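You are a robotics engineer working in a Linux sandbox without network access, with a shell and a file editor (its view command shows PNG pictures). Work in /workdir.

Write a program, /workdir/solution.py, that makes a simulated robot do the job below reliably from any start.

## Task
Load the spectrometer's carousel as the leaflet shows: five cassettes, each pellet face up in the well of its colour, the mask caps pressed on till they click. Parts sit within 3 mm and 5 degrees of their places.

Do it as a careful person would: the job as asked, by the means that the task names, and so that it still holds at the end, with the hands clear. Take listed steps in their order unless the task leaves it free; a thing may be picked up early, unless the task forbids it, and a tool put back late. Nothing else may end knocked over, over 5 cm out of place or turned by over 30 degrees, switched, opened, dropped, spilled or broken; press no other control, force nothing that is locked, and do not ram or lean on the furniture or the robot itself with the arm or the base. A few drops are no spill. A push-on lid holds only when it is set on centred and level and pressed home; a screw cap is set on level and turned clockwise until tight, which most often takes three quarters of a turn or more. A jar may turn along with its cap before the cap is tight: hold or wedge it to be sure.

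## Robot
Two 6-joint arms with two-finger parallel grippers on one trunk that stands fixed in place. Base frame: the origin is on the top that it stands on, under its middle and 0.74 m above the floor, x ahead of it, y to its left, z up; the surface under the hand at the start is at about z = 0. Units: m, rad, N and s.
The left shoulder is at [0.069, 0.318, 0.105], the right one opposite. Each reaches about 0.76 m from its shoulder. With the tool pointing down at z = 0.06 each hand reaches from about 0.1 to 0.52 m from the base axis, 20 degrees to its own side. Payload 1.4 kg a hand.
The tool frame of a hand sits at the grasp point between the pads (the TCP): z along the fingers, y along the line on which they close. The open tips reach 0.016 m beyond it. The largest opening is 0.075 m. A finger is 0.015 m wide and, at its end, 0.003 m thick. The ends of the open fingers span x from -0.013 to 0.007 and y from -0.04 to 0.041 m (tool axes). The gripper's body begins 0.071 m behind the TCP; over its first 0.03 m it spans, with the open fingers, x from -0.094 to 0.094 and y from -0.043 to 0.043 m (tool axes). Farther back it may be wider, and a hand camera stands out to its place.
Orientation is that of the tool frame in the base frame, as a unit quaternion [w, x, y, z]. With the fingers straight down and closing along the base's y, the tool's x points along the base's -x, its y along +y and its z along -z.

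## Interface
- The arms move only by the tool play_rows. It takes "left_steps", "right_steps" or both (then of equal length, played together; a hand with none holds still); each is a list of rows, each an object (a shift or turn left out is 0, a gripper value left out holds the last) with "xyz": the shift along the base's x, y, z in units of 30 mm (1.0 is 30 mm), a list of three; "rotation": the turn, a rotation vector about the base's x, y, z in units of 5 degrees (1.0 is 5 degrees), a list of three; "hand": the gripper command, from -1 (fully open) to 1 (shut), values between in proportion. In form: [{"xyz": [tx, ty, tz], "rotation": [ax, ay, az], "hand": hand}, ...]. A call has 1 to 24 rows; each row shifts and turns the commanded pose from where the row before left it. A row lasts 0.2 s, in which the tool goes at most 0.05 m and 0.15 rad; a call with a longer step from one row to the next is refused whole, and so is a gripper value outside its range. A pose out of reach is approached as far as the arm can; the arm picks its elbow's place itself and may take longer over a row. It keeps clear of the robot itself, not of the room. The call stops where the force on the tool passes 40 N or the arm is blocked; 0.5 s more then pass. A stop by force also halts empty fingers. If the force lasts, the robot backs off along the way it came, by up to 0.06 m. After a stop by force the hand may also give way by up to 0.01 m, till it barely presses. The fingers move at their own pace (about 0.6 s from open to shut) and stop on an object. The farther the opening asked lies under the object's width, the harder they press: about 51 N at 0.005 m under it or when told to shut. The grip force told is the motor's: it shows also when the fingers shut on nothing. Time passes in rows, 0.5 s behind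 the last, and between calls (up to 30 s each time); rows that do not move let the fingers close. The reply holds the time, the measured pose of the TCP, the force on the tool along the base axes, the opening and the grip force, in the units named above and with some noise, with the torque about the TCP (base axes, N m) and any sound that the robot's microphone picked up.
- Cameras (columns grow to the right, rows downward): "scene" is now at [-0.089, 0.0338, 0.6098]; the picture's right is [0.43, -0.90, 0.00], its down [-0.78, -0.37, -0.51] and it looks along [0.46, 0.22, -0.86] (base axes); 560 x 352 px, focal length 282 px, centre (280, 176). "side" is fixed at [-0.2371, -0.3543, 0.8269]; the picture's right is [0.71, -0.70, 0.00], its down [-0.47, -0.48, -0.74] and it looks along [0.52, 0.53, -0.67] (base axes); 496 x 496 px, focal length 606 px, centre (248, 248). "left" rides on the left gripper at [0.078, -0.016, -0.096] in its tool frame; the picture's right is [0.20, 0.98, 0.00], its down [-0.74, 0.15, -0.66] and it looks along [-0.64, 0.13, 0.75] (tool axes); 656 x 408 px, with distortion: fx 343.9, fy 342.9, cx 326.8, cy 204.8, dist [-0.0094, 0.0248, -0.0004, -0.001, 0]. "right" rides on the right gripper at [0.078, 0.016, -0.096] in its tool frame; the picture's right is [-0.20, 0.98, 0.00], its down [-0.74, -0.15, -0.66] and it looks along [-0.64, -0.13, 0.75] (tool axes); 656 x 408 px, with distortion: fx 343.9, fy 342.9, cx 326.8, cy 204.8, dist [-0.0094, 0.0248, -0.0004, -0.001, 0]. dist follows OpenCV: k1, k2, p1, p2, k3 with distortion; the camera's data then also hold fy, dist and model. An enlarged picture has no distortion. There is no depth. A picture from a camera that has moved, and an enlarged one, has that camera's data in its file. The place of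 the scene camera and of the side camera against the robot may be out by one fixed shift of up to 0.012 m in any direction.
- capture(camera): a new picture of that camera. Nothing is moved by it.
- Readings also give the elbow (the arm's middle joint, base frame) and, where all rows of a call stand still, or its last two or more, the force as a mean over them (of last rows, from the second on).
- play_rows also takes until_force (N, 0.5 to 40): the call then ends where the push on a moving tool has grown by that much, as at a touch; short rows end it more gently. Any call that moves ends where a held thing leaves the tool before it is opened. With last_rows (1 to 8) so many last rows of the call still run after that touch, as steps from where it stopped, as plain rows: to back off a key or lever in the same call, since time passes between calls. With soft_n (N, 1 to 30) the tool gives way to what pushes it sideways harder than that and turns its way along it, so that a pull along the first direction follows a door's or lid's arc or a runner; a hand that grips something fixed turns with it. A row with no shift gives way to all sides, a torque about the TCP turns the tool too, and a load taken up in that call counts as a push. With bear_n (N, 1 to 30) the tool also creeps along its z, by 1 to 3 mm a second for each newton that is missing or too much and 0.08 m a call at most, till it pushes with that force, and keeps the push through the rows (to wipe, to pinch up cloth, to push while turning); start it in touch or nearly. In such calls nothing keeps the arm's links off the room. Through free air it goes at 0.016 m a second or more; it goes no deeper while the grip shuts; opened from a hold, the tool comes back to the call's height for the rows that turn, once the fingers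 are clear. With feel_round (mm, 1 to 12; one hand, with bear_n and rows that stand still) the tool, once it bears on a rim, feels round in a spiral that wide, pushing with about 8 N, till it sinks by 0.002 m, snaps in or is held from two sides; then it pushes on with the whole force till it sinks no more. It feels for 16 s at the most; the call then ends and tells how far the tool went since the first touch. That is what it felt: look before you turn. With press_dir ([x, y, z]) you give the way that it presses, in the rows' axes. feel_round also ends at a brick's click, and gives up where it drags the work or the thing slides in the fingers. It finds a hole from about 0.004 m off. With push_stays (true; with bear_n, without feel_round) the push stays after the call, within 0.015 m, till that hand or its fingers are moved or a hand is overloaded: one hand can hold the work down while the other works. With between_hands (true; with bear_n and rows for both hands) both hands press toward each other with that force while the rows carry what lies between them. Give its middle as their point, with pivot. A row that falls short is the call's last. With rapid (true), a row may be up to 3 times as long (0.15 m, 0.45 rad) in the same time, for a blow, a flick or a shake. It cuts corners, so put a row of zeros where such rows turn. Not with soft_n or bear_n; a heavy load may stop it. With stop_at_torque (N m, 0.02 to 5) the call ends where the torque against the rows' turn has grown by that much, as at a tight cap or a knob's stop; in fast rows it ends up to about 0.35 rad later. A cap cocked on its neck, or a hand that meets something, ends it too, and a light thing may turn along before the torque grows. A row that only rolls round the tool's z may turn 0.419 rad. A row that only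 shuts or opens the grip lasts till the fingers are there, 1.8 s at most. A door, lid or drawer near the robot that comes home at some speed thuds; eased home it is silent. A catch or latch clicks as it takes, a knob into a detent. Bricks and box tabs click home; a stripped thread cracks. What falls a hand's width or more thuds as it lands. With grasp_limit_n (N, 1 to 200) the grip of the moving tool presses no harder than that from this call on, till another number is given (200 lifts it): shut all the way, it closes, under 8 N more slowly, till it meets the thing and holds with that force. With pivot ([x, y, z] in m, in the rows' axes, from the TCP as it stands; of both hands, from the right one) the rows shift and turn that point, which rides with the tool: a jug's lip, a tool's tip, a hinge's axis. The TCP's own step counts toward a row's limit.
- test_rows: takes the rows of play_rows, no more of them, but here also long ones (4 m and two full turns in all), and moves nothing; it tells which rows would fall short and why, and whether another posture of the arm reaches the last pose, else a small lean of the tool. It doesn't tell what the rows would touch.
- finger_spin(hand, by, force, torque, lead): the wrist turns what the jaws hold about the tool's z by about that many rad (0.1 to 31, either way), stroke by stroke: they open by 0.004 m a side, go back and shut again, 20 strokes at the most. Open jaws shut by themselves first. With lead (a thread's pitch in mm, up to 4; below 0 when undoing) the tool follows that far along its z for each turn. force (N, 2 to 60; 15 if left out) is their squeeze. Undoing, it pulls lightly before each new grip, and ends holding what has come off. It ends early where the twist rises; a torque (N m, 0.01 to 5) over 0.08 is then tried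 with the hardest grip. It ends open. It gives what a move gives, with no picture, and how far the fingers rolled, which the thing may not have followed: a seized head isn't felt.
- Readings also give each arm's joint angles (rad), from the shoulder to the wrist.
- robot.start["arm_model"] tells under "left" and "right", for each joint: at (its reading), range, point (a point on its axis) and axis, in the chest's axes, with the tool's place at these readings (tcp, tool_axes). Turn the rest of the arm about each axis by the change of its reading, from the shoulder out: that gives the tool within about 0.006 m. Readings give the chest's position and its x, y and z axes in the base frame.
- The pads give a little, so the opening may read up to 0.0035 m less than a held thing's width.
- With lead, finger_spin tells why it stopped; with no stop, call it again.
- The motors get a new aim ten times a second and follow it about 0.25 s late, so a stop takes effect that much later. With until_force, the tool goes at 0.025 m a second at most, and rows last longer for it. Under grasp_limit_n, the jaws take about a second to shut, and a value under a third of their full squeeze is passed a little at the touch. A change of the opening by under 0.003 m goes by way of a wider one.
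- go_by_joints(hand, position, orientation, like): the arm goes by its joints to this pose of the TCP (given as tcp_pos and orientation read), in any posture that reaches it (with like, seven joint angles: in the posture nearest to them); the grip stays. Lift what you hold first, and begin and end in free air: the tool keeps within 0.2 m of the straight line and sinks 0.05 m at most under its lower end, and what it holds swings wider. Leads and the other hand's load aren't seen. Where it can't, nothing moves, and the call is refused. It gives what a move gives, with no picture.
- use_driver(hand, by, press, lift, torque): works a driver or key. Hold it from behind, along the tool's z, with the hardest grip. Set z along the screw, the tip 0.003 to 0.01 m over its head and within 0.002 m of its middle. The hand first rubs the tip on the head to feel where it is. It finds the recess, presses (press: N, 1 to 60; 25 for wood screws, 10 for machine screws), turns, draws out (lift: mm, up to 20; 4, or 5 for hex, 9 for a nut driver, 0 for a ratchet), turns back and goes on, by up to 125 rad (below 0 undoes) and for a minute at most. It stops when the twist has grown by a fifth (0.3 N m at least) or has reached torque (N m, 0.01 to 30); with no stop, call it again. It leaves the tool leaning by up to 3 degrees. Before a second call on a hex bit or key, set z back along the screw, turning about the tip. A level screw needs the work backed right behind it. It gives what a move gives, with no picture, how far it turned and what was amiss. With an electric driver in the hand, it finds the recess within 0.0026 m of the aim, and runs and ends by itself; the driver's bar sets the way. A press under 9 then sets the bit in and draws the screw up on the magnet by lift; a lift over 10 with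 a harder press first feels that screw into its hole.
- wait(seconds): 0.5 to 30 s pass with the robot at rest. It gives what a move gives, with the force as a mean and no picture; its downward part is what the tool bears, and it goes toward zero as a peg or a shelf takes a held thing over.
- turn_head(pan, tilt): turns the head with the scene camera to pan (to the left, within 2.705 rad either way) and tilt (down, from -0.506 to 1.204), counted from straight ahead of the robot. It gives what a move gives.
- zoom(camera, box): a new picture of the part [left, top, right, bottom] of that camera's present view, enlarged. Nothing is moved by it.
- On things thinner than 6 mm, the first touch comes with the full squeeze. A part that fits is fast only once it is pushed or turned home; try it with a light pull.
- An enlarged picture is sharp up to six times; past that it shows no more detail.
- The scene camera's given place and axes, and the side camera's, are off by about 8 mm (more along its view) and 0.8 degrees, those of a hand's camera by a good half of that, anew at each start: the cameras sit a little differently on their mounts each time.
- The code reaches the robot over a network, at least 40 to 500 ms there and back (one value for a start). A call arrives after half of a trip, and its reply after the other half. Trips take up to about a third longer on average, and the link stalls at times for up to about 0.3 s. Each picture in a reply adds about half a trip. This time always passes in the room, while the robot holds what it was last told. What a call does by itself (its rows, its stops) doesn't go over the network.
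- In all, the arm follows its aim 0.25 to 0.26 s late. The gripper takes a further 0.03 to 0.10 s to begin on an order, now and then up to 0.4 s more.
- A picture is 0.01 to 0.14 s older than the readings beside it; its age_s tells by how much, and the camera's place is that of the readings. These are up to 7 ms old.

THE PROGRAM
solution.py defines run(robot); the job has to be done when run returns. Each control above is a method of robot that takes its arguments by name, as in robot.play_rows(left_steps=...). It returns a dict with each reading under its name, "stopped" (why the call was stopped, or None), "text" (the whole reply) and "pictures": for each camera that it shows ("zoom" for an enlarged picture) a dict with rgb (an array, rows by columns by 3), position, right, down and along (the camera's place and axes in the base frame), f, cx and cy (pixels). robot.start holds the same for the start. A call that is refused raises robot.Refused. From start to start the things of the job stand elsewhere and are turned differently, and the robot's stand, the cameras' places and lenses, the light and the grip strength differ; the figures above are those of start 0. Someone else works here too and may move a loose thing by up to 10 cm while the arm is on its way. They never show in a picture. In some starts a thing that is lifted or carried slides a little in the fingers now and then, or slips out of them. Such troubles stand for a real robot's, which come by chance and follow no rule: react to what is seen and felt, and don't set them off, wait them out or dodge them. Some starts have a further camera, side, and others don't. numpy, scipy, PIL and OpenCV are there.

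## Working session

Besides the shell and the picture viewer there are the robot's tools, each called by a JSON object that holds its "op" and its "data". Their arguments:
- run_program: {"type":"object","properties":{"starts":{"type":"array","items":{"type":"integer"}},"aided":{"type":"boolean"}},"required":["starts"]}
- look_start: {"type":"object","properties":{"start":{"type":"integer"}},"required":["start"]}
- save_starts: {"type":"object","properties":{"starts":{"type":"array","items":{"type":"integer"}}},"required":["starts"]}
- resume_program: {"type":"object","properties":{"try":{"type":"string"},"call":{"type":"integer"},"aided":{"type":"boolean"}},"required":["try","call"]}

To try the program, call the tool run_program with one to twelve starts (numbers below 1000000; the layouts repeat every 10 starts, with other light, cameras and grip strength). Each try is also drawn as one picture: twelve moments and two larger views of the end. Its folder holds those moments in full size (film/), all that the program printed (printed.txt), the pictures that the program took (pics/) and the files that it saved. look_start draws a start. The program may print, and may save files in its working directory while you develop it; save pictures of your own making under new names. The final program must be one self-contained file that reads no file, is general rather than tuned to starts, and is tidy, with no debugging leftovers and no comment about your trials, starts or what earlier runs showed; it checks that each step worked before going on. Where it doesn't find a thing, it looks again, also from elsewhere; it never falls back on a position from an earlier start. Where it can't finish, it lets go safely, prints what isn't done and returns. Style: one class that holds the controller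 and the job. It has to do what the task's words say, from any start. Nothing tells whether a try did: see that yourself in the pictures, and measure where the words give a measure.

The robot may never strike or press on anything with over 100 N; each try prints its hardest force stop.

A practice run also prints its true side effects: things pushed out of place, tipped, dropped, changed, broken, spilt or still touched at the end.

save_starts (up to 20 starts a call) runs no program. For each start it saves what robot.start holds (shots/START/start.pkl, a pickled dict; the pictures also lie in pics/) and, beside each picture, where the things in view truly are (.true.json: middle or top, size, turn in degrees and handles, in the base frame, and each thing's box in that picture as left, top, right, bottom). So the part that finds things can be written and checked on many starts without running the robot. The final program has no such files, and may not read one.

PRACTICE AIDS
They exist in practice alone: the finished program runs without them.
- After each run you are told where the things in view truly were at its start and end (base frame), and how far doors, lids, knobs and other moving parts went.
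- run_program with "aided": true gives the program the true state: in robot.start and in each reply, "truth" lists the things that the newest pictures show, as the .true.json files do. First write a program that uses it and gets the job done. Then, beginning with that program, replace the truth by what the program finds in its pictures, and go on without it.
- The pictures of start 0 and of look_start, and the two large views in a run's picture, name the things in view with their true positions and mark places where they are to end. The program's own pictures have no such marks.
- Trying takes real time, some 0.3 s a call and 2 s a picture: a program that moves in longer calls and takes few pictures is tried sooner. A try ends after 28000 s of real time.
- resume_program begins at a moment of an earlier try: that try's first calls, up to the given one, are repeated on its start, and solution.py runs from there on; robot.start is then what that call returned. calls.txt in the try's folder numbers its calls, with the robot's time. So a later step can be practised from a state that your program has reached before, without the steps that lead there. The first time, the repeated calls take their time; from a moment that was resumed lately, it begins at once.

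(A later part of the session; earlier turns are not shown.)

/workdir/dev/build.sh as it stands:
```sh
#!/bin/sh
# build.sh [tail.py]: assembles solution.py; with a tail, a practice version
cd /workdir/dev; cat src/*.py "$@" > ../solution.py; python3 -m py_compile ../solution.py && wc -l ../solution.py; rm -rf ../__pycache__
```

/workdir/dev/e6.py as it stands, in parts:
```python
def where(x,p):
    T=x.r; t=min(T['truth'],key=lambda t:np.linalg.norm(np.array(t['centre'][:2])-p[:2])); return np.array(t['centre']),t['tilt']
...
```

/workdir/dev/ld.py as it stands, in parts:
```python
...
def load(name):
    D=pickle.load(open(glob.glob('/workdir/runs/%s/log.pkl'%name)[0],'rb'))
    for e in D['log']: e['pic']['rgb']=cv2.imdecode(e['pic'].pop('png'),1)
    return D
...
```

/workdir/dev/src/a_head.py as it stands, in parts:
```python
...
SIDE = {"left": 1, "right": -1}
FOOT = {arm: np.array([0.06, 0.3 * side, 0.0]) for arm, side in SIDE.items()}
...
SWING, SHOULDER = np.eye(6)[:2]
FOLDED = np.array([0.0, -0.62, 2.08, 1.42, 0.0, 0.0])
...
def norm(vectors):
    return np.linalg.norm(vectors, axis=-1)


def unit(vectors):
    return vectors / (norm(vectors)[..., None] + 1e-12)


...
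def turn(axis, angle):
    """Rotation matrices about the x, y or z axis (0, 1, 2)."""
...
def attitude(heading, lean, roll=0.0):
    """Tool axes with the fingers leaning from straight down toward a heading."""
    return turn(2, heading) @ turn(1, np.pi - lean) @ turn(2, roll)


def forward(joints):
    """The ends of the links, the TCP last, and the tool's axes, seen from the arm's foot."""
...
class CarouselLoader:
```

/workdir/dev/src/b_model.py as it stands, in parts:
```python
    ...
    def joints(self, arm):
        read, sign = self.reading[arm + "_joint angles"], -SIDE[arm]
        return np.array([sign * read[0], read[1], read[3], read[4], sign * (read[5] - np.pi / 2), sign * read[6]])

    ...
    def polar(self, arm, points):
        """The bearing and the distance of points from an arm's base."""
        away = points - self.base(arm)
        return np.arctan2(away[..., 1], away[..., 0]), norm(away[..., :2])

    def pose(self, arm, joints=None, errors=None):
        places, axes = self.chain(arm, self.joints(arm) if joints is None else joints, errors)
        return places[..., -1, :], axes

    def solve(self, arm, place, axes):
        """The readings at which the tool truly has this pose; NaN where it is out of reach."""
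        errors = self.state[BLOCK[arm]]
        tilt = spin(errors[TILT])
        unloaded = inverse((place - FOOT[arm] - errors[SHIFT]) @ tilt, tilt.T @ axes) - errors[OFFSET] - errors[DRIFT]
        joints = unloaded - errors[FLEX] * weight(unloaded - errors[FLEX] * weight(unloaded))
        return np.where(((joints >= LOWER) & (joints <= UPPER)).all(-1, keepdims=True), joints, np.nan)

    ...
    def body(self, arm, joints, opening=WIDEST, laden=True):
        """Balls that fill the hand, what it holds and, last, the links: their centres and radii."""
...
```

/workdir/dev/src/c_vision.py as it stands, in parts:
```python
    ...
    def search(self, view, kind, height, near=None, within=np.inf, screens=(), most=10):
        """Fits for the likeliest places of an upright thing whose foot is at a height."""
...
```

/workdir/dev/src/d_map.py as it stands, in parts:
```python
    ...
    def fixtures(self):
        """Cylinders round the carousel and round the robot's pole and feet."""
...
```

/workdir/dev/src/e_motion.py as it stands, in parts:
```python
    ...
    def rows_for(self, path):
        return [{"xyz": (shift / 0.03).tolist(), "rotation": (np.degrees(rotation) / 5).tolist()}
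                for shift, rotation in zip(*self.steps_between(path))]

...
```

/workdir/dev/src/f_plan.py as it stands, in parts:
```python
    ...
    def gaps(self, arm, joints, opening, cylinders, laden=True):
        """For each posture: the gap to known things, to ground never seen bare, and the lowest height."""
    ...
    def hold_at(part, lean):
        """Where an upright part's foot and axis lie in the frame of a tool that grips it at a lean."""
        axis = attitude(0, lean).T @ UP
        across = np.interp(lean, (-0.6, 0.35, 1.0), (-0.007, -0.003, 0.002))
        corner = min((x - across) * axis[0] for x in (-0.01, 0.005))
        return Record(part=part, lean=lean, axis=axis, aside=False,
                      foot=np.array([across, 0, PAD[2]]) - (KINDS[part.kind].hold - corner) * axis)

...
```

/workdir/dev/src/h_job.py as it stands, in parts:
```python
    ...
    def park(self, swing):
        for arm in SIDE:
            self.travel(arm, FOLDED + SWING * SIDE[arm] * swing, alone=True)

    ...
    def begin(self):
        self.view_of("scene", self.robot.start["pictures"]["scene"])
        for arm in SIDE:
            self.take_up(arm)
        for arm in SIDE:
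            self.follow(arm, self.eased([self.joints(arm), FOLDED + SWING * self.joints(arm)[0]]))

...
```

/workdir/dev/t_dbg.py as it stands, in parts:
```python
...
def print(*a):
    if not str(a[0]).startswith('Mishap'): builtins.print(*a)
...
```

{"op": "run_program", "data": {"starts": [10,14,16], "aided": true}}

```text
start 10: the program ran to its end; ended at 172 s after 1044 calls; force stops 0; side effects: none; picture: runs/019_start10/film.png
truly, at the start (base frame, m): cassette body middle [0.195, 0.449, 0.016], turned 84.0 degrees; pellet support middle [0.309, 0.548, 0.02], turned -110.0 degrees; red ore pellet middle [0.114, 0.092, 0.006], turned -127.0 degrees; cassette body middle [0.311, 0.653, 0.016], turned -99.0 degrees; pellet support middle [0.454, 0.652, 0.02], turned -24.0 degrees; white ore pellet middle [0.342, -0.016, 0.006], turned -166.0 degrees; cassette body middle [0.219, 0.687, 0.016], turned -163.0 degrees; pellet support middle [0.114, 0.51, 0.02], turned 167.0 degrees; orange ore pellet middle [0.449, 0.301, 0.006], turned -168.0 degrees; cassette body middle [0.304, 0.471, 0.016], turned -119.0 degrees; pellet support middle [0.433, 0.72, 0.02], turned 152.0 degrees; black ore pellet middle [0.242, 0.046, 0.006], turned 112.0 degrees; cassette body middle [0.399, 0.473, 0.016], turned 77.0 degrees; pellet support middle [0.281, 0.769, 0.02], turned 156.0 degrees; green ore pellet middle [0.314, 0.178, 0.006], turned 65.0 degrees; mask cap middle [0.145, 0.175, 0.015], turned 150.0 degrees
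truly, at the end (base frame, m): cassette body middle [0.195, 0.449, 0.016], turned 84.0 degrees; pellet support middle [0.309, 0.548, 0.02], turned -110.0 degrees; red ore pellet middle [0.114, 0.092, 0.006], turned -127.0 degrees; cassette body middle [0.311, 0.653, 0.016], turned -99.0 degrees; pellet support middle [0.454, 0.652, 0.02], turned -24.0 degrees; white ore pellet middle [0.342, -0.016, 0.006], turned -166.0 degrees; cassette body middle [0.219, 0.687, 0.016], turned -163.0 degrees; pellet support middle [0.114, 0.51, 0.02], turned 167.0 degrees; orange ore pellet middle [0.449, 0.301, 0.006], turned -168.0 degrees; cassette body middle [0.304, 0.471, 0.016], turned -119.0 degrees; pellet support middle [0.433, 0.72, 0.02], turned 152.0 degrees; black ore pellet middle [0.242, 0.046, 0.006], turned 112.0 degrees; cassette body middle [0.399, 0.473, 0.016], turned 77.0 degrees; pellet support middle [0.281, 0.769, 0.02], turned 156.0 degrees; green ore pellet middle [0.314, 0.178, 0.006], turned 65.0 degrees; mask cap middle [0.145, 0.175, 0.015], turned 150.0 degrees
1032

start 14: the program ran to its end; ended at 154 s after 1087 calls; force stops 0; side effects: none; picture: runs/019_start14/film.png
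truly, at the start (base frame, m): cassette body middle [0.487, 0.138, 0.016], turned 78.0 degrees; pellet support middle [0.51, 0.416, 0.02], turned 150.0 degrees; red ore pellet middle [0.069, -0.05, 0.006], turned 84.0 degrees; cassette body middle [0.41, 0.365, 0.016], turned -16.0 degrees; pellet support middle [0.673, 0.582, 0.02], turned 164.0 degrees; white ore pellet middle [0.199, 0.202, 0.006], turned -130.0 degrees; cassette body middle [0.212, 0.292, 0.016], turned 48.0 degrees; pellet support middle [0.674, 0.412, 0.02], turned -19.0 degrees; orange ore pellet middle [0.369, -0.151, 0.006], turned -176.0 degrees; cassette body middle [0.743, 0.47, 0.016], turned 125.0 degrees; pellet support middle [0.424, 0.515, 0.02], turned 150.0 degrees; black ore pellet middle [-0.117, -0.034, 0.006], turned 142.0 degrees; cassette body middle [0.406, 0.008, 0.016], turned 118.0 degrees; pellet support middle [0.515, 0.247, 0.02], turned -28.0 degrees; green ore pellet middle [0.065, 0.113, 0.006], turned 155.0 degrees; mask cap middle [0.179, -0.216, 0.015], turned -4.0 degrees
truly, at the end (base frame, m): cassette body middle [0.487, 0.138, 0.016], turned 78.0 degrees; pellet support middle [0.51, 0.416, 0.02], turned 150.0 degrees; red ore pellet middle [0.069, -0.05, 0.006], turned 84.0 degrees; cassette body middle [0.41, 0.365, 0.016], turned -16.0 degrees; pellet support middle [0.673, 0.582, 0.02], turned 164.0 degrees; white ore pellet middle [0.199, 0.202, 0.006], turned -130.0 degrees; cassette body middle [0.212, 0.292, 0.016], turned 48.0 degrees; pellet support middle [0.674, 0.412, 0.02], turned -19.0 degrees; orange ore pellet middle [0.369, -0.151, 0.006], turned -176.0 degrees; cassette body middle [0.743, 0.47, 0.016], turned 125.0 degrees; pellet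 support middle [0.424, 0.515, 0.02], turned 150.0 degrees; black ore pellet middle [-0.117, -0.034, 0.006], turned 142.0 degrees; cassette body middle [0.406, 0.008, 0.016], turned 118.0 degrees; pellet support middle [0.515, 0.247, 0.02], turned -28.0 degrees; green ore pellet middle [0.065, 0.113, 0.006], turned 155.0 degrees; mask cap middle [0.179, -0.216, 0.015], turned -4.0 degrees
1073

start 16: the program ran to its end; ended at 162 s after 1112 calls; force stops 0; side effects: none; picture: runs/019_start16/film.png
truly, at the start (base frame, m): cassette body middle [0.273, 0.176, 0.016], turned -175.0 degrees; pellet support middle [0.442, 0.566, 0.02], turned -66.0 degrees; red ore pellet middle [0.074, 0.163, 0.006], turned 74.0 degrees; cassette body middle [0.28, 0.402, 0.016], turned 62.0 degrees; pellet support middle [0.575, 0.374, 0.02], turned 90.0 degrees; white ore pellet middle [0.242, -0.14, 0.006], turned -152.0 degrees; cassette body middle [0.442, 0.401, 0.016], turned -156.0 degrees; pellet support middle [0.674, 0.576, 0.02], turned 82.0 degrees; orange ore pellet middle [0.434, 0.145, 0.006], turned -119.0 degrees; cassette body middle [0.634, 0.678, 0.016], turned -78.0 degrees; pellet support middle [0.675, 0.379, 0.02], turned -158.0 degrees; black ore pellet middle [0.117, 0.352, 0.006], turned 141.0 degrees; cassette body middle [0.499, 0.228, 0.016], turned -15.0 degrees; pellet support middle [0.629, 0.491, 0.02], turned 38.0 degrees; green ore pellet middle [0.166, 0.136, 0.006], turned -70.0 degrees; mask cap middle [-0.035, -0.105, 0.015], turned 86.0 degrees
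truly, at the end (base frame, m): cassette body middle [0.273, 0.176, 0.016], turned -175.0 degrees; pellet support middle [0.442, 0.566, 0.02], turned -66.0 degrees; red ore pellet middle [0.074, 0.163, 0.006], turned 74.0 degrees; cassette body middle [0.28, 0.402, 0.016], turned 62.0 degrees; pellet support middle [0.575, 0.374, 0.02], turned 90.0 degrees; white ore pellet middle [0.242, -0.14, 0.006], turned -152.0 degrees; cassette body middle [0.442, 0.401, 0.016], turned -156.0 degrees; pellet support middle [0.674, 0.576, 0.02], turned 82.0 degrees; orange ore pellet middle [0.434, 0.145, 0.006], turned -119.0 degrees; cassette body middle [0.634, 0.678, 0.016], turned -78.0 degrees; pellet support middle [0.675, 0.379, 0.02], turned -158.0 degrees; black ore pellet middle [0.117, 0.352, 0.006], turned 141.0 degrees; cassette body middle [0.499, 0.228, 0.016], turned -15.0 degrees; pellet support middle [0.629, 0.491, 0.02], turned 38.0 degrees; green ore pellet middle [0.166, 0.136, 0.006], turned -70.0 degrees; mask cap middle [-0.035, -0.105, 0.015], turned 86.0 degrees
1098
```

```bash
cd /workdir/dev; cat > o1.py <<'EOF'
from ld import *
import re,collections
D=[pickle.load(open(f,'rb')) for f in sorted(glob.glob('../runs/019_*/R.pkl'))]
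C=collections.Counter()
for d in D:
    for z,p,t in d['R']:
        C[(z,tuple(sorted(set(re.findall(r'row \d+: ([a-z \']+)',t)))))]+=1
for k,v in sorted(C.items()): print(k,v)
for z,p,t in D[0]['R'][:12]: print(z,t[:420])
EOF
python3 o1.py
```

```text
(np.int64(0), ()) 435
(np.int64(0), ('the arm would meet the other arm',)) 2
(np.int64(0), ("the arm would meet the robot's body",)) 797
(np.int64(1), ()) 321
(np.int64(1), ('the arm would meet the other arm',)) 82
(np.int64(1), ("the arm would meet the robot's body",)) 1194
(np.int64(2), ()) 106
(np.int64(2), ('the arm would meet the other arm',)) 206
(np.int64(2), ("the arm would meet the robot's body",)) 60
0 left hand would fall short: row 13, 14, 15, 16, 17, 18, 19, 20, 21, 22, 23, 24 (row 13: the arm would meet the robot's body; short by 0.007 m and 0.0 rad; no clear posture reaches the last pose from here)
1 left hand would fall short: row 20, 21, 24 (row 20: the arm would meet the robot's body; short by 0.004 m and 0.017 rad; no clear posture reaches the last pose from here)
1 every row is in reach
1 left hand would fall short: row 15, 16, 17, 18, 19, 20, 21, 22, 23, 24 (row 15: the arm would meet the other arm; short by 0.005 m and 0.017 rad; no clear posture reaches the last pose from here; it does with the tool turned by [-0.349, 0.384, 0.0] rad about the base axes)
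1 left hand would fall short: row 20, 21, 22, 23, 24 (row 20: the arm would meet the robot's body; short by 0.006 m and 0.017 rad; no clear posture reaches the last pose from here)
0 every row is in reach
0 left hand would fall short: row 7, 8, 9, 10, 21, 22, 23, 24 (row 7: the arm would meet the robot's body; short by 0.005 m and 0.0 rad; no clear posture reaches the last pose from here)
2 left hand would fall short: row 24 (row 24: the arm would meet the other arm; short by 0.008 m and 0.017 rad; no clear posture reaches the last pose from here; it does with the tool turned by [-0.227, 0.0, 0.14] rad about the base axes)
1 left hand would fall short: row 7, 8 (row 7: the arm would meet the robot's body; short by 0.021 m and 0.052 rad; no clear posture reaches the last pose from here; it does with the tool turned by [-0.209, 0.157, -0.017] rad about the base axes)
1 left hand would fall short: row 7, 8, 9, 10, 11, 12, 13, 14, 15, 16, 17, 18, 19, 20, 21, 22, 23, 24 (row 7: the arm would meet the robot's body; short by 0.032 m and 0.175 rad; another posture of the arm reaches the last pose)
1 left hand would fall short: row 6, 7, 8 (row 6: the arm would meet the robot's body; short by 0.017 m and 0.105 rad; another posture of the arm reaches the last pose)
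1 left hand would fall short: row 7, 8, 9, 10, 11, 12, 13, 14, 15, 16, 17, 18, 19, 20, 21, 22, 23, 24 (row 7: the arm would meet the robot's body; short by 0.004 m and 0.0 rad; no clear posture reaches the last pose from here)
```

```bash
cd /workdir/dev; export OMP_NUM_THREADS=1 OPENBLAS_NUM_THREADS=1; cat > o2.py <<'EOF'
from ld import *
import re,collections
start=pickle.load(open('../shots/10/start.pkl','rb')); L=CarouselLoader(Record(start=start))
free=[];hit=[];oth=[]
for k,f in enumerate(sorted(glob.glob('../runs/019_*/R.pkl'))):
    d=pickle.load(open(f,'rb')); L.reading=d['reading']; qo=L.joints('right')
    for z,p,t in d['R']:
        m=re.search(r'fall short: row ([\d, ]+) \(row \d+: the arm would meet the (\w+)',t)
        if not m: free+= [(k,z,*q) for q in p[[11,15,19,21,23]]]; continue
        rows=[int(x)-1 for x in m[1].split(',')]; r=rows[0]
        if r>0: free.append((k,z,*p[r-1]))
        (hit if m[2]=='robot' else oth).append((k,z,*p[r],*p[max(r-1,0)]))
free,hit,oth=map(np.array,(free,hit,oth)); pickle.dump((free,hit,oth,qo),open('/tmp/o.pkl','wb'))
fx=np.array(L.fixtures()); pole=fx[abs(fx[:,1])<.01]; base=fx[(fx[:,1]>.2)&(fx[:,4]>.1)]
def feats(q):
    c,r=L.body('left',q); 
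    def g(cy):
        x,y,rad,foot,top=cy.T; e,n,h=np.moveaxis(c[:,:-2],-1,0)[...,None]
        k=np.maximum(np.hypot(e-x,n-y)-rad,np.maximum(foot-h,h-top)).min(-1)-r[:-2]; return k.min(-1),k.argmin(-1)
    own=(norm(c[:,:-15,None]-c[:,None,-5:]).min(-1)-r[:-15])-.03
    return g(pole),g(base),(own.min(-1),own.argmin(-1))
for name,X in(('free',free),('hit',hit)):
    F=feats(X[:,2:8]); G=np.array([f[0] for f in F]); I=np.array([f[1] for f in F]); w=G.argmin(0)
    for j,n in enumerate(('pole','base','own')):
        s=w==j; print(name,n,s.sum(),np.percentile(G[j,s]*1e3,[0,1,5,25,50,75,95,99,100]))
        if name=='hit':
            for i,c in collections.Counter(I[j,s]).most_common(8): print('    ball',i,c,np.percentile(G[j,s&(I[j]==i)]*1e3,[5,50,95]))
c,r=L.body('left',FOLDED); print(len(r)); p,a=L.pose('left',FOLDED); print(np.c_[np.arange(len(r)),(c-p)@a*1e3,r*1e3][-45:])
EOF
python3 o2.py
```

```text
free pole 2836 [-20.5 -11.5  -4.8   8.   25.5  44.1  67.   80.   88.3]
free base 3368 [-12.8  -0.1  10.4  37.4  59.4  82.   88.2  88.4  88.4]
free own 447 [-2.6 -1.3  2.7  8.6 20.3 52.9 80.3 84.3 87.2]
hit pole 1167 [-54.8 -36.2 -28.5 -15.9  -9.9  -2.9  16.9  50.   65.8]
    ball 131 123 [-24.  -11.3  34. ]
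    ball 116 108 [-28.2 -15.8   1.6]
    ball 118 82 [-28.5 -18.2   6. ]
    ball 115 64 [-11.7  -4.2  13.4]
    ball 122 52 [-29.3 -18.7  -4.8]
    ball 117 45 [-28.9 -12.8  10.3]
    ball 57 42 [-12.   -2.3  38.6]
    ball 59 35 [-15.6  -6.1   4.1]
hit base 705 [-21.1 -11.7  -6.6   3.4  11.1  24.4  50.   60.   74.2]
    ball 131 220 [-9.5  2.7 30.8]
    ball 103 109 [ 1.6 16.  46.5]
    ball 45 102 [ 2.1 16.4 43.4]
    ball 130 27 [-11.9   2.   32.8]
    ball 144 27 [47.9 56.3 67.3]
    ball 47 22 [ 7.9 17.4 37.4]
    ball 91 15 [ 0.5  7.7 14.3]
    ball 33 15 [ 4.   8.6 36.8]
hit own 179 [-18.5 -13.5  -8.6  -3.3   0.6   4.9  14.2  23.7  47.2]
    ball 131 179 [-8.6  0.6 14.2]
147
[[ 102.     5.   -37.5  -60.     0. ]
 [ 103.     5.   -65.6  -60.     0. ]
 [ 104.   -12.7  -37.5  -60.     0. ]
 [ 105.   -12.7  -65.6  -60.     0. ]
 [ 106.   -30.5  -37.5  -60.     0. ]
 [ 107.   -30.5  -65.6  -60.     0. ]
 [ 108.   -48.2  -37.5  -60.     0. ]
 [ 109.   -48.2  -65.6  -60.     0. ]
 [ 110.   -65.9  -37.5  -60.     0. ]
 [ 111.   -65.9  -65.6  -60.     0. ]
 [ 112.   -83.7  -37.5  -60.     0. ]
 [ 113.   -83.7  -65.6  -60.     0. ]
 [ 114.  -101.4  -37.5  -60.     0. ]
 [ 115.  -101.4  -65.6  -60.     0. ]
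 [ 116.   -85.   -28.   -73.    18. ]
 [ 117.   -85.     0.   -73.    18. ]
 [ 118.   -85.    28.   -73.    18. ]
 [ 119.   -44.   -28.   -73.    18. ]
 [ 120.   -44.     0.   -73.    18. ]
 [ 121.   -44.    28.   -73.    18. ]
 [ 122.    -3.   -28.   -73.    18. ]
 [ 123.    -3.     0.   -73.    18. ]
 [ 124.    -3.    28.   -73.    18. ]
 [ 125.   -44.     0.  -110.    34. ]
 [ 126.   -44.     0.  -140.    34. ]
 [ 127.   -44.     0.  -170.    34. ]
 [ 128.    -0.     0.  -120.    14. ]
 [ 129.    30.     0.  -120.    14. ]
 [ 130.    60.     0.  -120.    14. ]
 [ 131.    91.   -19.  -111.    19. ]
 [ 132.   -44.     0.  -166.3   40. ]
 [ 133.   -44.     0.  -181.1   40. ]
 [ 134.   -44.     0.  -195.9   40. ]
 [ 135.   -44.     0.  -210.7   40. ]
 [ 136.   -44.     0.  -225.5   40. ]
 [ 137.   -44.     0.  -240.3   40. ]
 [ 138.     6.2    0.  -235.8   40. ]
 [ 139.    56.5    0.  -231.3   40. ]
 [ 140.   106.7    0.  -226.8   50. ]
 [ 141.   157.     0.  -222.3   62. ]
 [ 142.   207.2    0.  -217.8   62. ]
 [ 143.   188.7    0.  -168.3   52. ]
 [ 144.   170.2    0.  -118.9   40. ]
 [ 145.   151.7    0.   -69.5   40. ]
 [ 146.   133.1    0.   -20.    40. ]]
```

```bash
cd /workdir/dev; export OMP_NUM_THREADS=1 OPENBLAS_NUM_THREADS=1; cat > o3.py <<'EOF'
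from ld import *
import re,collections
from scipy.optimize import minimize,least_squares
start=pickle.load(open('../shots/10/start.pkl','rb')); L=CarouselLoader(Record(start=start))
X=[]
for k,f in enumerate(sorted(glob.glob('../runs/019_*/R.pkl'))):
    d=pickle.load(open(f,'rb'))
    for z,p,t in d['R']:
        m=re.search(r'fall short: row ([\d, ]+) \(row \d+: the arm would meet the (\w+)',t)
        if not m: X+= [(k,z,1,*q) for q in p[[19,23]]]; continue
        r=int(m[1].split(',')[0])-1
        if r<8: continue
        X.append((k,z,1,*p[r-1]))
        if m[2]=='robot': X.append((k,z,-1,*p[r]))
X=np.array(X); K=X[:,0].astype(int); Y=X[:,2]; Q=X[:,3:]; print(len(X),(Y<0).sum())
P,A=forward(Q); P=P+FOOT['left']
def seg(c,a,b):
    d=b-a; t=np.clip(((c-a)*d).sum(-1)/(d*d).sum(-1),0,1); return norm(c-a-t[...,None]*d)
hand0=np.array([[0,.03,0,.015],[0,-.03,0,.015],[-.02,.04,-.04,.025],[-.02,-.04,-.04,.025],[-.07,.03,-.08,.025],[-.07,-.03,-.08,.025],[-.02,0,-.085,.035],[-.044,0,-.14,.04],[.091,-.019,-.111,.025],[.05,0,-.12,.02]])
fix0=np.array([.01,.0,-.155,.55,.027, .0,.02,.05, .0,.1,.05, .04, .04,.04,.045, 0,0,0,0])
def gap(x,parts=False):
    h=x[:hand0.size].reshape(-1,4); f=x[hand0.size:]
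    c=P[:,-1:]+h[:,:3]@A.transpose(0,2,1); r=h[:,3]
    s=np.linspace(0,1,6)[:,None]; lk=np.concatenate([P[:,3:4],P[:,2:3]*(1-s)+P[:,1:2]*s],1); lr=np.r_[f[12],[f[13]]*3,[f[14]]*3]
    c2=np.concatenate([c,lk],1); r2=np.r_[r,lr]
    sh=np.array([[0,0,0],[f[15],f[16],0],[f[17],f[18],0]])[K][:,None]
    g=[(seg(c2-sh,np.array([f[0],0,f[1]]),np.array([f[2],0,f[3]]))-r2-f[4]),(norm(c2-sh-[f[5],0,f[6]])-r2-f[7]),
       seg(c,FOOT['left']+[0,0,f[8]],FOOT['left']+[0,0,f[9]])-r-f[10], seg(c,P[:,:1],P[:,1:2])-r-f[11]]
    if parts: return g
    return -.002*np.log(np.exp(-np.concatenate(g,1)/.002).sum(1))
x0=np.r_[hand0.ravel(),fix0]
def res(x):
    g=gap(x)*Y; u=np.logaddexp(0,-g/.002); return np.r_[np.sqrt(np.log1p(u)*2+1e-9),(x-x0)/.03]
r=least_squares(res,x0,x_scale=.01,max_nfev=60); x=r.x; g=gap(x)
print('err',np.mean(g*Y<0),np.mean(g*Y<-.003),np.mean(g*Y<-.01)); print(x[:hand0.size].reshape(-1,4)*1e3); print(x[hand0.size:]*1e3)
G=gap(x,True); w=np.argmin([a.min(1) for a in G],0)
for j in range(4):
    s=(w==j)&(Y<0); print(j,s.sum(),np.percentile(g[s]*1e3,[5,50,95,99]) if s.any() else '',collections.Counter(G[j][s].argmin(1).tolist()).most_common(8))
for k in range(3):
    s=(Y<0)&(K==k); print(k,np.percentile(g[s]*1e3,[5,50,95,99]),np.percentile(g[(Y>0)&(K==k)]*1e3,[1,5]))
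pickle.dump(x,open('/tmp/x.pkl','wb'))
EOF
time python3 o3.py
```

```text
4114 1079
err 0.15046183762761303 0.09844433641225085 0.056635877491492466
[[  -4.    37.5    0.9    9.2]
 [  -2.6  -33.6    2.1    8.8]
 [   0.9   57.9  -65.2    6.1]
 [  -7.8  -48.   -62.4   17.9]
 [ -80.1   53.5  -69.6   15.7]
 [ -69.5  -41.4  -81.5   30.4]
 [ -44.3    3.   -98.    48.6]
 [ -49.7   39.6 -112.3   37. ]
 [  81.9  -19.5 -115.4   12.2]
 [  48.8   -4.6 -103.6    4.4]]
[  34.9    9.4 -168.7  544.8   22.7    2.2   20.3   57.5    0.   100.1   43.2   49.6   31.8   42.5  116.3   -0.4    0.3   -0.2    1. ]
0 386 [-10.8  -0.9  38.1  57.8] [(5, 96), (8, 63), (4, 39), (14, 35), (3, 30), (1, 25), (15, 24), (7, 21)]
1 89 [-9.4 -2.6  6.7 19. ] [(1, 46), (0, 24), (8, 10), (3, 4), (5, 2), (4, 2), (2, 1)]
2 5 [-14.7  -4.1  -0.2   0.3] [(8, 4), (0, 1)]
3 599 [-11.4  -2.6  29.2  39.7] [(8, 249), (3, 127), (2, 99), (7, 34), (5, 28), (0, 20), (9, 14), (4, 12)]
0 [-11.   -2.4  31.1  55.6] [-7.8 -0.8]
1 [-11.4  -2.3  31.9  46.6] [-7.1 -1.6]
2 [-10.1  -1.8  28.9  44.2] [-7.8 -0.7]
real	1m27.098s
user	1m7.189s
sys	0m19.873s
```

```bash
cd /workdir/dev; export OMP_NUM_THREADS=1 OPENBLAS_NUM_THREADS=1; sed '/^r=least_squares/,$d' o3.py > o4.py; cat >> o4.py <<'EOF'
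np.set_printoptions(precision=2,suppress=True,linewidth=200)
x=pickle.load(open('/tmp/x.pkl','rb')); g=gap(x)
for z in range(3):
    I=np.flatnonzero((Y<0)&(g>.015)&(X[:,1]==z)); print('zone',z,len(I),((Y<0)&(X[:,1]==z)).sum())
    for i in I[:22]: print(K[i],'%.0f'%(g[i]*1e3),Q[i],'tcp',(P[i,-1]*1e3).round(),'z',A[i,:,2],'step',(Q[i]-Q[i-1]))
EOF
python3 o4.py
```

```text
4114 1079
zone 0 88 619
0 18 [-1.13 -0.47  2.47  1.17 -0.23 -1.72] tcp [119. 165.  47.] z [ 0.19  0.13 -0.97] step [ 0.   -0.04  0.04  0.   -0.    0.  ]
0 28 [ 1.3  -0.25  2.41  1.08 -0.12  0.91] tcp [ 46. 452.  43.] z [-0.14 -0.06 -0.99] step [-0.02 -0.03  0.04 -0.01  0.   -0.02]
0 26 [-1.53 -0.07  2.38  1.24 -0.16  1.38] tcp [133. 180.  39.] z [ 0.14  0.4  -0.91] step [-0.02 -0.03  0.04 -0.01  0.01 -0.02]
0 35 [ 1.62  0.1   2.37  1.23  0.28 -1.23] tcp [140. 418.  32.] z [ 0.3  -0.5  -0.81] step [ 0.02 -0.02  0.04 -0.01 -0.01  0.02]
0 26 [ 1.22 -0.01  2.33  1.14 -0.19  0.52] tcp [ 54. 438.  36.] z [-0.29 -0.23 -0.93] step [-0.02 -0.03  0.05 -0.01  0.   -0.01]
0 44 [ 1.43 -0.01  2.36  1.09  0.13 -0.4 ] tcp [116. 419.  24.] z [ 0.09 -0.31 -0.95] step [ 0.01 -0.03  0.05 -0.02 -0.    0.01]
0 17 [ 1.38 -0.6   2.64  0.91 -0.58 -1.23] tcp [ 32. 455.  31.] z [-0.51  0.26 -0.82] step [-0.02 -0.04  0.04  0.01 -0.   -0.02]
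0 22 [ 1.35 -0.38  2.51  1.01  0.    1.3 ] tcp [ 52. 456.  31.] z [ 0.  0. -1.] step [-0.01 -0.04  0.04 -0.01 -0.   -0.01]
0 29 [ 1.   -0.15  2.47  1.   -0.23  0.9 ] tcp [ 73. 452.  25.] z [-0.28 -0.02 -0.96] step [-0.02 -0.03  0.04 -0.01  0.   -0.02]
0 17 [-0.72  0.34  2.37  1.36 -0.64 -1.34] tcp [158. 301.  26.] z [-0.09  0.87 -0.48] step [-0.03 -0.01  0.03 -0.01  0.02 -0.03]
0 27 [ 1.6  -0.14  2.39  1.12 -0.19  0.68] tcp [ -1. 425.  41.] z [-0.18 -0.22 -0.96] step [-0.02 -0.03  0.04 -0.01  0.   -0.02]
0 34 [-1.55 -0.17  2.61  0.87 -0.51  1.06] tcp [178. 177.  23.] z [ 0.49  0.15 -0.86] step [-0.02 -0.02  0.04  0.    0.   -0.03]
0 17 [ 1.17 -0.34  2.52  0.99  0.02 -0.74] tcp [141. 405.  25.] z [ 0.01 -0.03 -1.  ] step [ 0.01 -0.04  0.04 -0.01 -0.    0.01]
0 50 [ 1.85  0.07  2.29  1.17  0.2  -0.46] tcp [ 74. 438.  36.] z [ 0.3  -0.3  -0.91] step [ 0.01 -0.03  0.05 -0.02 -0.01  0.01]
0 28 [-1.61 -0.29  2.59  0.85 -0.34  1.55] tcp [152. 132.  25.] z [ 0.34 -0.01 -0.94] step [-0.02 -0.03  0.04 -0.   -0.   -0.02]
0 33 [ 0.89 -0.09  2.58  0.93 -0.63  1.15] tcp [ 37. 480.  38.] z [-0.6   0.2  -0.78] step [-0.06  0.01  0.02  0.01  0.03 -0.07]
0 36 [ 1.06  0.07  2.32  1.2  -0.35  0.63] tcp [ 47. 446.  46.] z [-0.5  -0.19 -0.85] step [-0.03 -0.02  0.03 -0.01  0.02 -0.03]
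0 17 [-1.38 -0.26  2.5   1.07 -0.32  1.07] tcp [171. 196.  42.] z [ 0.28  0.22 -0.93] step [-0.03 -0.02  0.03  0.    0.01 -0.04]
0 25 [ 0.99 -0.29  2.48  1.03 -0.21 -0.76] tcp [126. 410.  25.] z [-0.21  0.05 -0.98] step [-0.   -0.04  0.05 -0.01  0.   -0.  ]
0 24 [ 1.47 -0.64  2.67  0.83 -0.29 -0.78] tcp [ 57. 447.  20.] z [-0.26  0.3  -0.92] step [-0.   -0.04  0.04  0.   -0.   -0.  ]
0 21 [ 1.64 -0.4   2.54  1.    0.04  1.52] tcp [ 13. 452.  26.] z [ 0.04  0.01 -1.  ] step [-0.01 -0.04  0.04 -0.01  0.   -0.01]
0 22 [ 1.11 -0.29  2.5   0.99 -0.09  1.  ] tcp [ 74. 448.  25.] z [-0.11 -0.01 -0.99] step [-0.01 -0.03  0.04 -0.01  0.   -0.01]
zone 1 29 400
0 21 [-1.42  0.85  1.02  1.37  0.19 -0.98] tcp [  58. -128.   38.] z [-0.2   0.07 -0.98] step [-0.03  0.03 -0.02  0.    0.    0.  ]
0 18 [-2.04 -0.23  2.27  0.98  0.14  1.73] tcp [-31.  74.  63.] z [-0.18 -0.05 -0.98] step [ 0.    0.03 -0.02  0.    0.    0.  ]
0 33 [-2.   -0.25  2.14  1.18  0.05 -0.47] tcp [-42. 146.  99.] z [-0.07 -0.03 -1.  ] step [ 0.    0.03 -0.02  0.    0.    0.  ]
0 26 [-2.06 -0.25  2.01  1.24  0.5   1.52] tcp [-88. 109. 133.] z [-0.48  0.12 -0.87] step [ 0.    0.03 -0.02  0.    0.    0.  ]
0 29 [-1.96 -0.19  2.15  1.27 -0.49  0.34] tcp [ 84. 119. 117.] z [ 0.47 -0.1  -0.88] step [ 0.    0.03 -0.02  0.    0.    0.  ]
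0 23 [-1.99 -0.26  2.36  0.85  0.43  1.45] tcp [-62.  98.  48.] z [-0.45  0.01 -0.89] step [ 0.    0.03 -0.02  0.    0.    0.  ]
0 24 [-1.39  0.92  0.86  1.46  0.23 -1.  ] tcp [  63. -141.   48.] z [-0.25  0.06 -0.97] step [-0.03  0.03 -0.02  0.    0.    0.  ]
0 21 [-2.01 -0.2   2.07  1.28  0.33 -1.22] tcp [-110.  155.  131.] z [-0.29  0.14 -0.95] step [ 0.    0.03 -0.02  0.    0.    0.  ]
0 28 [-1.86 -0.2   2.33  1.    0.03 -0.21] tcp [ -1. 145.  45.] z [-0.03 -0.   -1.  ] step [ 0.    0.03 -0.02  0.    0.    0.  ]
1 26 [-1.86 -0.27  2.16  1.11 -0.36  0.55] tcp [ 80.  90. 115.] z [ 0.3  -0.23 -0.93] step [ 0.    0.03 -0.02  0.    0.    0.  ]
1 22 [-2.04 -0.19  2.25  1.02  0.27 -1.58] tcp [-120.  138.   78.] z [-0.26  0.08 -0.96] step [ 0.    0.03 -0.02  0.    0.    0.  ]
1 43 [-2.02 -0.14  2.37  0.95  0.22 -1.03] tcp [-85. 166.  37.] z [-0.18  0.12 -0.98] step [ 0.    0.03 -0.02  0.    0.    0.  ]
1 20 [-1.91 -0.24  2.35  0.89 -0.   -0.44] tcp [-22. 126.  43.] z [-0.05 -0.13 -0.99] step [ 0.    0.03 -0.02  0.    0.    0.  ]
1 19 [-1.4   0.95  0.87  1.46  0.15 -0.79] tcp [  75. -128.   29.] z [-0.17  0.11 -0.98] step [ 0.    0.03 -0.02  0.    0.    0.  ]
1 16 [-1.99 -0.24  2.34  0.93  0.08 -1.04] tcp [-70. 134.  52.] z [-0.12 -0.07 -0.99] step [ 0.    0.03 -0.02  0.    0.    0.  ]
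1 32 [-1.94 -0.18  2.35  0.96  0.63  1.74] tcp [-78. 117.  43.] z [-0.55  0.2  -0.81] step [ 0.    0.03 -0.02  0.    0.    0.  ]
1 37 [-2.03 -0.24  2.12  1.2   0.56 -1.35] tcp [-146.  166.  153.] z [-0.5   0.18 -0.84] step [ 0.    0.03 -0.02  0.    0.    0.  ]
2 42 [-2.01 -0.15  2.31  1.09  0.12 -0.4 ] tcp [-38. 178.  49.] z [-0.06  0.15 -0.99] step [ 0.    0.03 -0.02  0.    0.    0.  ]
2 16 [-1.45  0.73  1.23  1.2   0.21 -1.37] tcp [  35. -139.   37.] z [-0.21 -0.01 -0.98] step [ 0.    0.03 -0.02  0.    0.    0.  ]
2 25 [-1.95 -0.15  2.11  1.49 -0.72 -0.82] tcp [ 88. 142. 128.] z [ 0.69 -0.04 -0.72] step [ 0.    0.03 -0.02  0.    0.    0.  ]
2 30 [-2.01 -0.22  2.26  1.01  0.25  1.88] tcp [-45.  82.  60.] z [-0.26  0.04 -0.96] step [ 0.    0.03 -0.02  0.    0.    0.  ]
2 22 [-2.12 -0.17  1.85  1.48  0.5   1.97] tcp [-103.  122.  158.] z [-0.4   0.27 -0.88] step [ 0.    0.03 -0.02  0.    0.    0.  ]
zone 2 42 60
0 28 [-1.41  0.83  0.88  1.22 -0.09 -0.65] tcp [ 126. -179.   66.] z [ 0.12 -0.2  -0.97] step [-0.03  0.01  0.    0.    0.    0.  ]
0 51 [-1.31  0.8   1.09  1.02  0.86  1.36] tcp [  96. -211.   56.] z [-0.69 -0.34 -0.64] step [-0.03  0.01  0.    0.    0.    0.  ]
0 61 [-1.26  0.84  1.03  0.92  0.9   1.24] tcp [ 123. -234.   64.] z [-0.68 -0.45 -0.59] step [-0.02  0.01  0.    0.    0.    0.  ]
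0 54 [-1.3   0.68  1.44  0.2   0.71  0.61] tcp [ 126. -264.   60.] z [-0.48 -0.71 -0.52] step [-0.02  0.01  0.    0.    0.    0.  ]
0 27 [-1.38  0.96  0.68  1.44  0.12 -1.31] tcp [  92. -192.   67.] z [-0.11 -0.09 -0.99] step [-0.02  0.01  0.    0.    0.    0.  ]
0 58 [-1.31  0.57  1.5   0.85  0.4  -1.9 ] tcp [  83. -176.   59.] z [-0.32 -0.29 -0.9 ] step [-0.02  0.01  0.    0.    0.    0.  ]
0 43 [-1.4   0.45  1.73  0.27  0.24  0.3 ] tcp [ 119. -188.   43.] z [-0.12 -0.66 -0.75] step [-0.02  0.01  0.    0.    0.    0.  ]
0 57 [-1.37  0.32  1.98  0.04  0.75  0.68] tcp [  58. -166.   63.] z [-0.57 -0.65 -0.51] step [-0.03  0.01  0.    0.    0.    0.  ]
0 60 [-1.32  0.43  1.79  0.08  0.7   0.63] tcp [  98. -206.   74.] z [-0.49 -0.71 -0.51] step [-0.02  0.01  0.    0.    0.    0.  ]
0 25 [-1.46  0.52  1.6   0.55 -0.06 -0.12] tcp [ 117. -160.   26.] z [ 0.11 -0.45 -0.89] step [-0.02  0.01  0.    0.    0.    0.  ]
0 30 [-1.58  0.22  2.27 -0.5  -0.33 -1.4 ] tcp [  69. -196.  100.] z [ 0.32 -0.87 -0.38] step [-0.02  0.01  0.    0.    0.    0.  ]
0 23 [-1.42  0.8   1.16  0.86 -0.91 -1.24] tcp [ 243. -190.   51.] z [ 0.81 -0.07 -0.58] step [-0.03  0.01  0.    0.    0.    0.  ]
0 24 [-1.45  0.67  1.17  0.87  0.14  0.39] tcp [ 115. -197.   68.] z [-0.09 -0.43 -0.9 ] step [-0.02  0.01  0.    0.    0.    0.  ]
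0 20 [-1.43  0.82  1.02  1.24 -0.11 -1.3 ] tcp [ 102. -166.   31.] z [ 0.12 -0.04 -0.99] step [-0.02  0.01  0.    0.    0.    0.  ]
1 26 [-1.42  0.57  1.67 -0.01 -0.03 -0.03] tcp [ 148. -248.   40.] z [ 0.15 -0.78 -0.61] step [-0.03  0.01  0.    0.    0.    0.  ]
1 55 [-1.33  0.52  1.57  0.42  0.35 -0.11] tcp [ 118. -195.   55.] z [-0.2  -0.63 -0.75] step [-0.03  0.01  0.    0.    0.    0.  ]
1 45 [-1.42  0.38  1.89 -0.09  0.32  0.26] tcp [  96. -214.   69.] z [-0.19 -0.82 -0.54] step [-0.02  0.01  0.    0.    0.    0.  ]
1 22 [-1.44  0.79  0.95  1.37  0.45  1.73] tcp [  88. -174.   65.] z [-0.43 -0.08 -0.9 ] step [-0.03  0.01  0.    0.    0.    0.  ]
1 23 [-1.48  0.48  1.69  0.29 -0.21 -0.24] tcp [ 131. -192.   38.] z [ 0.27 -0.59 -0.76] step [-0.03  0.01  0.    0.    0.    0.  ]
1 49 [-1.3   0.9   0.88  1.32  0.26 -1.45] tcp [ 106. -188.   54.] z [-0.24 -0.11 -0.96] step [-0.02  0.01  0.    0.    0.    0.  ]
1 25 [-1.45  0.67  1.15  1.19 -0.14 -1.38] tcp [  96. -159.   64.] z [ 0.15 -0.11 -0.98] step [-0.02  0.01  0.    0.    0.    0.  ]
1 58 [-1.3   0.63  1.38  0.59  0.86  1.03] tcp [  97. -221.   75.] z [-0.64 -0.52 -0.56] step [-0.03  0.01  0.    0.    0.    0.  ]
```

```bash
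cd /workdir/dev; export OMP_NUM_THREADS=1 OPENBLAS_NUM_THREADS=1; sed '/^hand0=/,$d' o3.py > o5.py; cat >> o5.py <<'EOF'
# my own balls, with margins per group, against boxes and a capsule
C,R=L.body('left',Q); hp=len(R)-15
sel=np.r_[[0,1,2,3,44,45,46,47,56,57],58+np.array([0,1,2,3,44,45,46,47,56,57]),np.arange(116,len(R)-2)]
grp=np.where(sel<116,np.where(sel%58<4,0,1),np.where(sel<125,2,np.where(sel<128,3,np.where(sel<131,4,np.where(sel==131,5,np.where(sel<138,6,np.where(sel<140,7,8)))))))
C=C[:,sel]; R=R[sel]; hand=sel<132
def box(c,mid,half):
    d=abs(c-mid)-half; return norm(np.maximum(d,0))+np.minimum(d.max(-1),0)
x0=np.array([0]*9+[.01,0,-.155,.55,.027, 0,.02,.05, .036,.1,.067,0, .03,.03,.03,0.,0,0,0,0,0,0],float)
def gap(x,parts=False):
    r=R+x[:9][grp]; f=x[9:]
    sh=np.array([[0,0,0],[f[17],f[18],0],[f[19],f[20],0]])[K][:,None]
    ca=(C[:,hand]-P[:,:1]); u=unit(P[:,1]-P[:,0]); sd=turn(2,Q[:,0])[:,:,1]; fw=np.cross(sd,u); loc=np.stack([(ca*a[:,None]).sum(-1) for a in(fw,sd,u)],-1)
    g=[seg(C-sh,np.array([f[0],0,f[1]]),np.array([f[2],0,f[3]]))-r-f[4],norm(C-sh-[f[5],0,f[6]])-r-f[7],
       np.minimum(*[box(C[:,hand],FOOT[a]+[f[11],0,0],f[8:11]) for a in SIDE])-r[hand], box(loc,np.array([f[15],0,.13]),np.array([f[12],f[13],.13+f[14]]))-r[hand]]
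    if parts: return g
    return np.concatenate(g,1).min(1)
def res(x):
    g=gap(x)*Y; u=np.logaddexp(0,-g/.002); return np.r_[np.sqrt(np.log1p(u)*2+1e-9),(x-x0)/.03]
r=least_squares(res,x0,x_scale=.01,max_nfev=40); x=r.x; g=gap(x)
print('err',np.mean(g*Y<0),np.mean(g*Y<-.003),np.mean(g*Y<-.01)); print(x[:9]*1e3); print(x[9:]*1e3)
G=gap(x,True); w=np.argmin([a.min(1) for a in G],0)
for j in range(4):
    s=(w==j)&(Y<0); print(j,s.sum(),np.percentile(g[s]*1e3,[5,50,95,99]) if s.any() else '',[(int(k),c,np.percentile(g[s][grp[G[j][s].argmin(1)]==k]*1e3,[5,50,95])) for k,c in collections.Counter(grp[G[j][s].argmin(1)].tolist()).most_common(8)])
for k in range(3):
    s=(Y<0)&(K==k); print(k,np.percentile(g[s]*1e3,[5,50,95,99]),np.percentile(g[(Y>0)&(K==k)]*1e3,[1,5]))
np.set_printoptions(precision=2,suppress=True,linewidth=200)
for i in np.flatnonzero((Y<0)&(g>.015))[:25]: print(X[i,1],w[i],'%.0f'%(g[i]*1e3),Q[i],'tcp',(P[i,-1]*1e3).round(),'z',A[i,:,2])
EOF
time python3 o5.py
```

```text
4114 1079
err 0.14292659212445308 0.07681088964511425 0.020175012153621778
[40.4 41.1 33.3 34.5 31.8 31.8 49.2  0.  -0. ]
[  33.     9.9 -194.   533.2  -15.1    0.8   13.3   17.6    4.4   74.8   31.3   -1.3    4.3    8.2   11.4   -4.    -0.    -0.7   -2.6   -1.5   -1.2    0. ]
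0 314 [-11.3  -1.7  24.4  37.1] [(1, 166, array([-11.9,  -0.9,  24.8])), (5, 61, array([-6.1, -1.4,  9.4])), (0, 36, array([-7.9, -3.1,  3.7])), (2, 27, array([-10.1,  -2.2,  18.5])), (6, 13, array([-13.9,  -1.1,  38.5])), (4, 11, array([-16.9,  -4. ,   5.6]))]
1 93 [-10.8  -2.1   8.1  14.4] [(0, 72, array([-10.8,  -1.9,   7.3])), (1, 12, array([-10.6,  -4.5,   9.6])), (5, 9, array([-5.6, -1.9,  6.5]))]
2 280 [-13.6  -3.7  12.7  20.7] [(0, 200, array([-13.6,  -4.4,  12.7])), (1, 48, array([-12.2,   1.8,  16.7])), (5, 30, array([-15.6,  -5.8,   3.4])), (2, 1, array([-1.8, -1.8, -1.8])), (4, 1, array([5.2, 5.2, 5.2]))]
3 392 [-11.6  -3.8   5.1   8.7] [(5, 201, array([-12.9,  -4.3,   2.2])), (1, 143, array([-11.4,  -3.9,   6.8])), (0, 25, array([-6. , -1.6,  4.9])), (4, 13, array([-10.7,  -1.9,   4.8])), (2, 9, array([-9.1, -4. ,  2.3])), (3, 1, array([-3.6, -3.6, -3.6]))]
0 [-11.9  -3.3  11.8  24.8] [-7.4 -1.5]
1 [-12.9  -3.   10.1  25.4] [-8.8 -2.3]
2 [-11.6  -3.1  13.6  29.7] [-6.9 -1.9]
1.0 2 17 [-1.42  0.85  1.02  1.37  0.19 -0.98] tcp [  58. -128.   38.] z [-0.2   0.07 -0.98]
1.0 0 27 [-2.   -0.25  2.14  1.18  0.05 -0.47] tcp [-42. 146.  99.] z [-0.07 -0.03 -1.  ]
0.0 2 20 [ 1.62  0.1   2.37  1.23  0.28 -1.23] tcp [140. 418.  32.] z [ 0.3  -0.5  -0.81]
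1.0 0 28 [-2.06 -0.25  2.01  1.24  0.5   1.52] tcp [-88. 109. 133.] z [-0.48  0.12 -0.87]
1.0 0 25 [-1.96 -0.19  2.15  1.27 -0.49  0.34] tcp [ 84. 119. 117.] z [ 0.47 -0.1  -0.88]
1.0 0 24 [-1.99 -0.26  2.36  0.85  0.43  1.45] tcp [-62.  98.  48.] z [-0.45  0.01 -0.89]
0.0 2 18 [-1.38 -0.26  2.5   1.07 -0.32  1.07] tcp [171. 196.  42.] z [ 0.28  0.22 -0.93]
1.0 0 20 [-2.01 -0.2   2.07  1.28  0.33 -1.22] tcp [-110.  155.  131.] z [-0.29  0.14 -0.95]
1.0 0 25 [-1.86 -0.2   2.33  1.    0.03 -0.21] tcp [ -1. 145.  45.] z [-0.03 -0.   -1.  ]
1.0 0 30 [-1.93 -0.14  1.92  1.49 -0.16  1.56] tcp [ 53.  84. 145.] z [ 0.19  0.06 -0.98]
1.0 0 16 [-1.87 -0.23  2.06  1.23  0.23  1.25] tcp [ -1.  89. 111.] z [-0.24 -0.01 -0.97]
0.0 2 22 [ 1.35 -0.33  2.52  0.99 -0.02 -1.59] tcp [135. 445.  20.] z [-0.03 -0.04 -1.  ]
1.0 0 25 [-1.86 -0.27  2.16  1.11 -0.36  0.55] tcp [ 80.  90. 115.] z [ 0.3  -0.23 -0.93]
1.0 0 20 [-2.04 -0.19  2.25  1.02  0.27 -1.58] tcp [-120.  138.   78.] z [-0.26  0.08 -0.96]
1.0 0 39 [-2.02 -0.14  2.37  0.95  0.22 -1.03] tcp [-85. 166.  37.] z [-0.18  0.12 -0.98]
1.0 0 18 [-1.91 -0.24  2.35  0.89 -0.   -0.44] tcp [-22. 126.  43.] z [-0.05 -0.13 -0.99]
1.0 0 27 [-1.87 -0.27  2.21  1.03  0.89  1.41] tcp [-105.  109.  117.] z [-0.77  0.12 -0.62]
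1.0 2 20 [-1.4   0.95  0.87  1.46  0.15 -0.79] tcp [  75. -128.   29.] z [-0.17  0.11 -0.98]
1.0 0 15 [-1.99 -0.24  2.34  0.93  0.08 -1.04] tcp [-70. 134.  52.] z [-0.12 -0.07 -0.99]
1.0 0 37 [-1.94 -0.18  2.35  0.96  0.63  1.74] tcp [-78. 117.  43.] z [-0.55  0.2  -0.81]
1.0 0 43 [-2.03 -0.24  2.12  1.2   0.56 -1.35] tcp [-146.  166.  153.] z [-0.5   0.18 -0.84]
1.0 0 20 [-1.5  -0.02  2.23  0.99  0.08 -0.51] tcp [ 39. 104.  36.] z [-0.08  0.05 -1.  ]
1.0 0 23 [-1.59  0.31  1.62  1.41 -0.07  0.26] tcp [ 78.  37. 101.] z [ 0.07  0.19 -0.98]
1.0 2 26 [-2.01 -0.15  2.31  1.09  0.12 -0.4 ] tcp [-38. 178.  49.] z [-0.06  0.15 -0.99]
1.0 0 31 [-1.95 -0.15  2.11  1.49 -0.72 -0.82] tcp [ 88. 142. 128.] z [ 0.69 -0.04 -0.72]
real	1m9.512s
user	1m8.795s
sys	0m0.561s
```

```bash
cd /workdir/dev; export OMP_NUM_THREADS=1 OPENBLAS_NUM_THREADS=1; cat > t_e3.py <<'EOF'

import pickle,time,re
def run(robot):
    L=CarouselLoader(robot); L.begin(); L.park(1.1); R=[]; t0=time.time()
    T=[np.array(t['centre'])*(1,1,0) for t in robot.start['truth'] if 'black' in t['name']]
    which=int(abs(robot.start['left_tcp_pos'][0])*1e3); print(T,which)
    part=Record(kind='pellet')
    for name,foot in (('base',np.array([.117,.352,0])),('pole',np.array([-.117,-.034,0]))):
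      for arm in SIDE:
        for h in np.radians(np.arange(-180,180,15)):
            for lean in np.arange(-.6,1.01,.2):
                hold=L.hold_at(part,lean); b=L.polar(arm,foot)[0]; ax=attitude(b+h,lean); q=L.solve(arm,foot-ax@hold.foot,ax)
                if not np.isfinite(q).all(): continue
                known,_,low=L.gaps(arm,q[None],.045,L.fixtures())
                if low[0]<.001 or known[0]<-.012: continue
                mid=FOLDED+SWING*q[0]; path=[*np.linspace(L.command[arm],mid,7)[1:],*np.linspace(mid,q,19)[1:]]
                try: r=robot.test_rows(**{arm+'_steps':L.rows_for([L.command[arm],*path])})
                except robot.Refused as e: continue
                R.append((name,arm,h,lean,known[0],q,r['text']))
    pickle.dump(R,open('R.pkl','wb')); print(len(R))
EOF
./build.sh t_e3.py
```

```text
1516 ../solution.py
```

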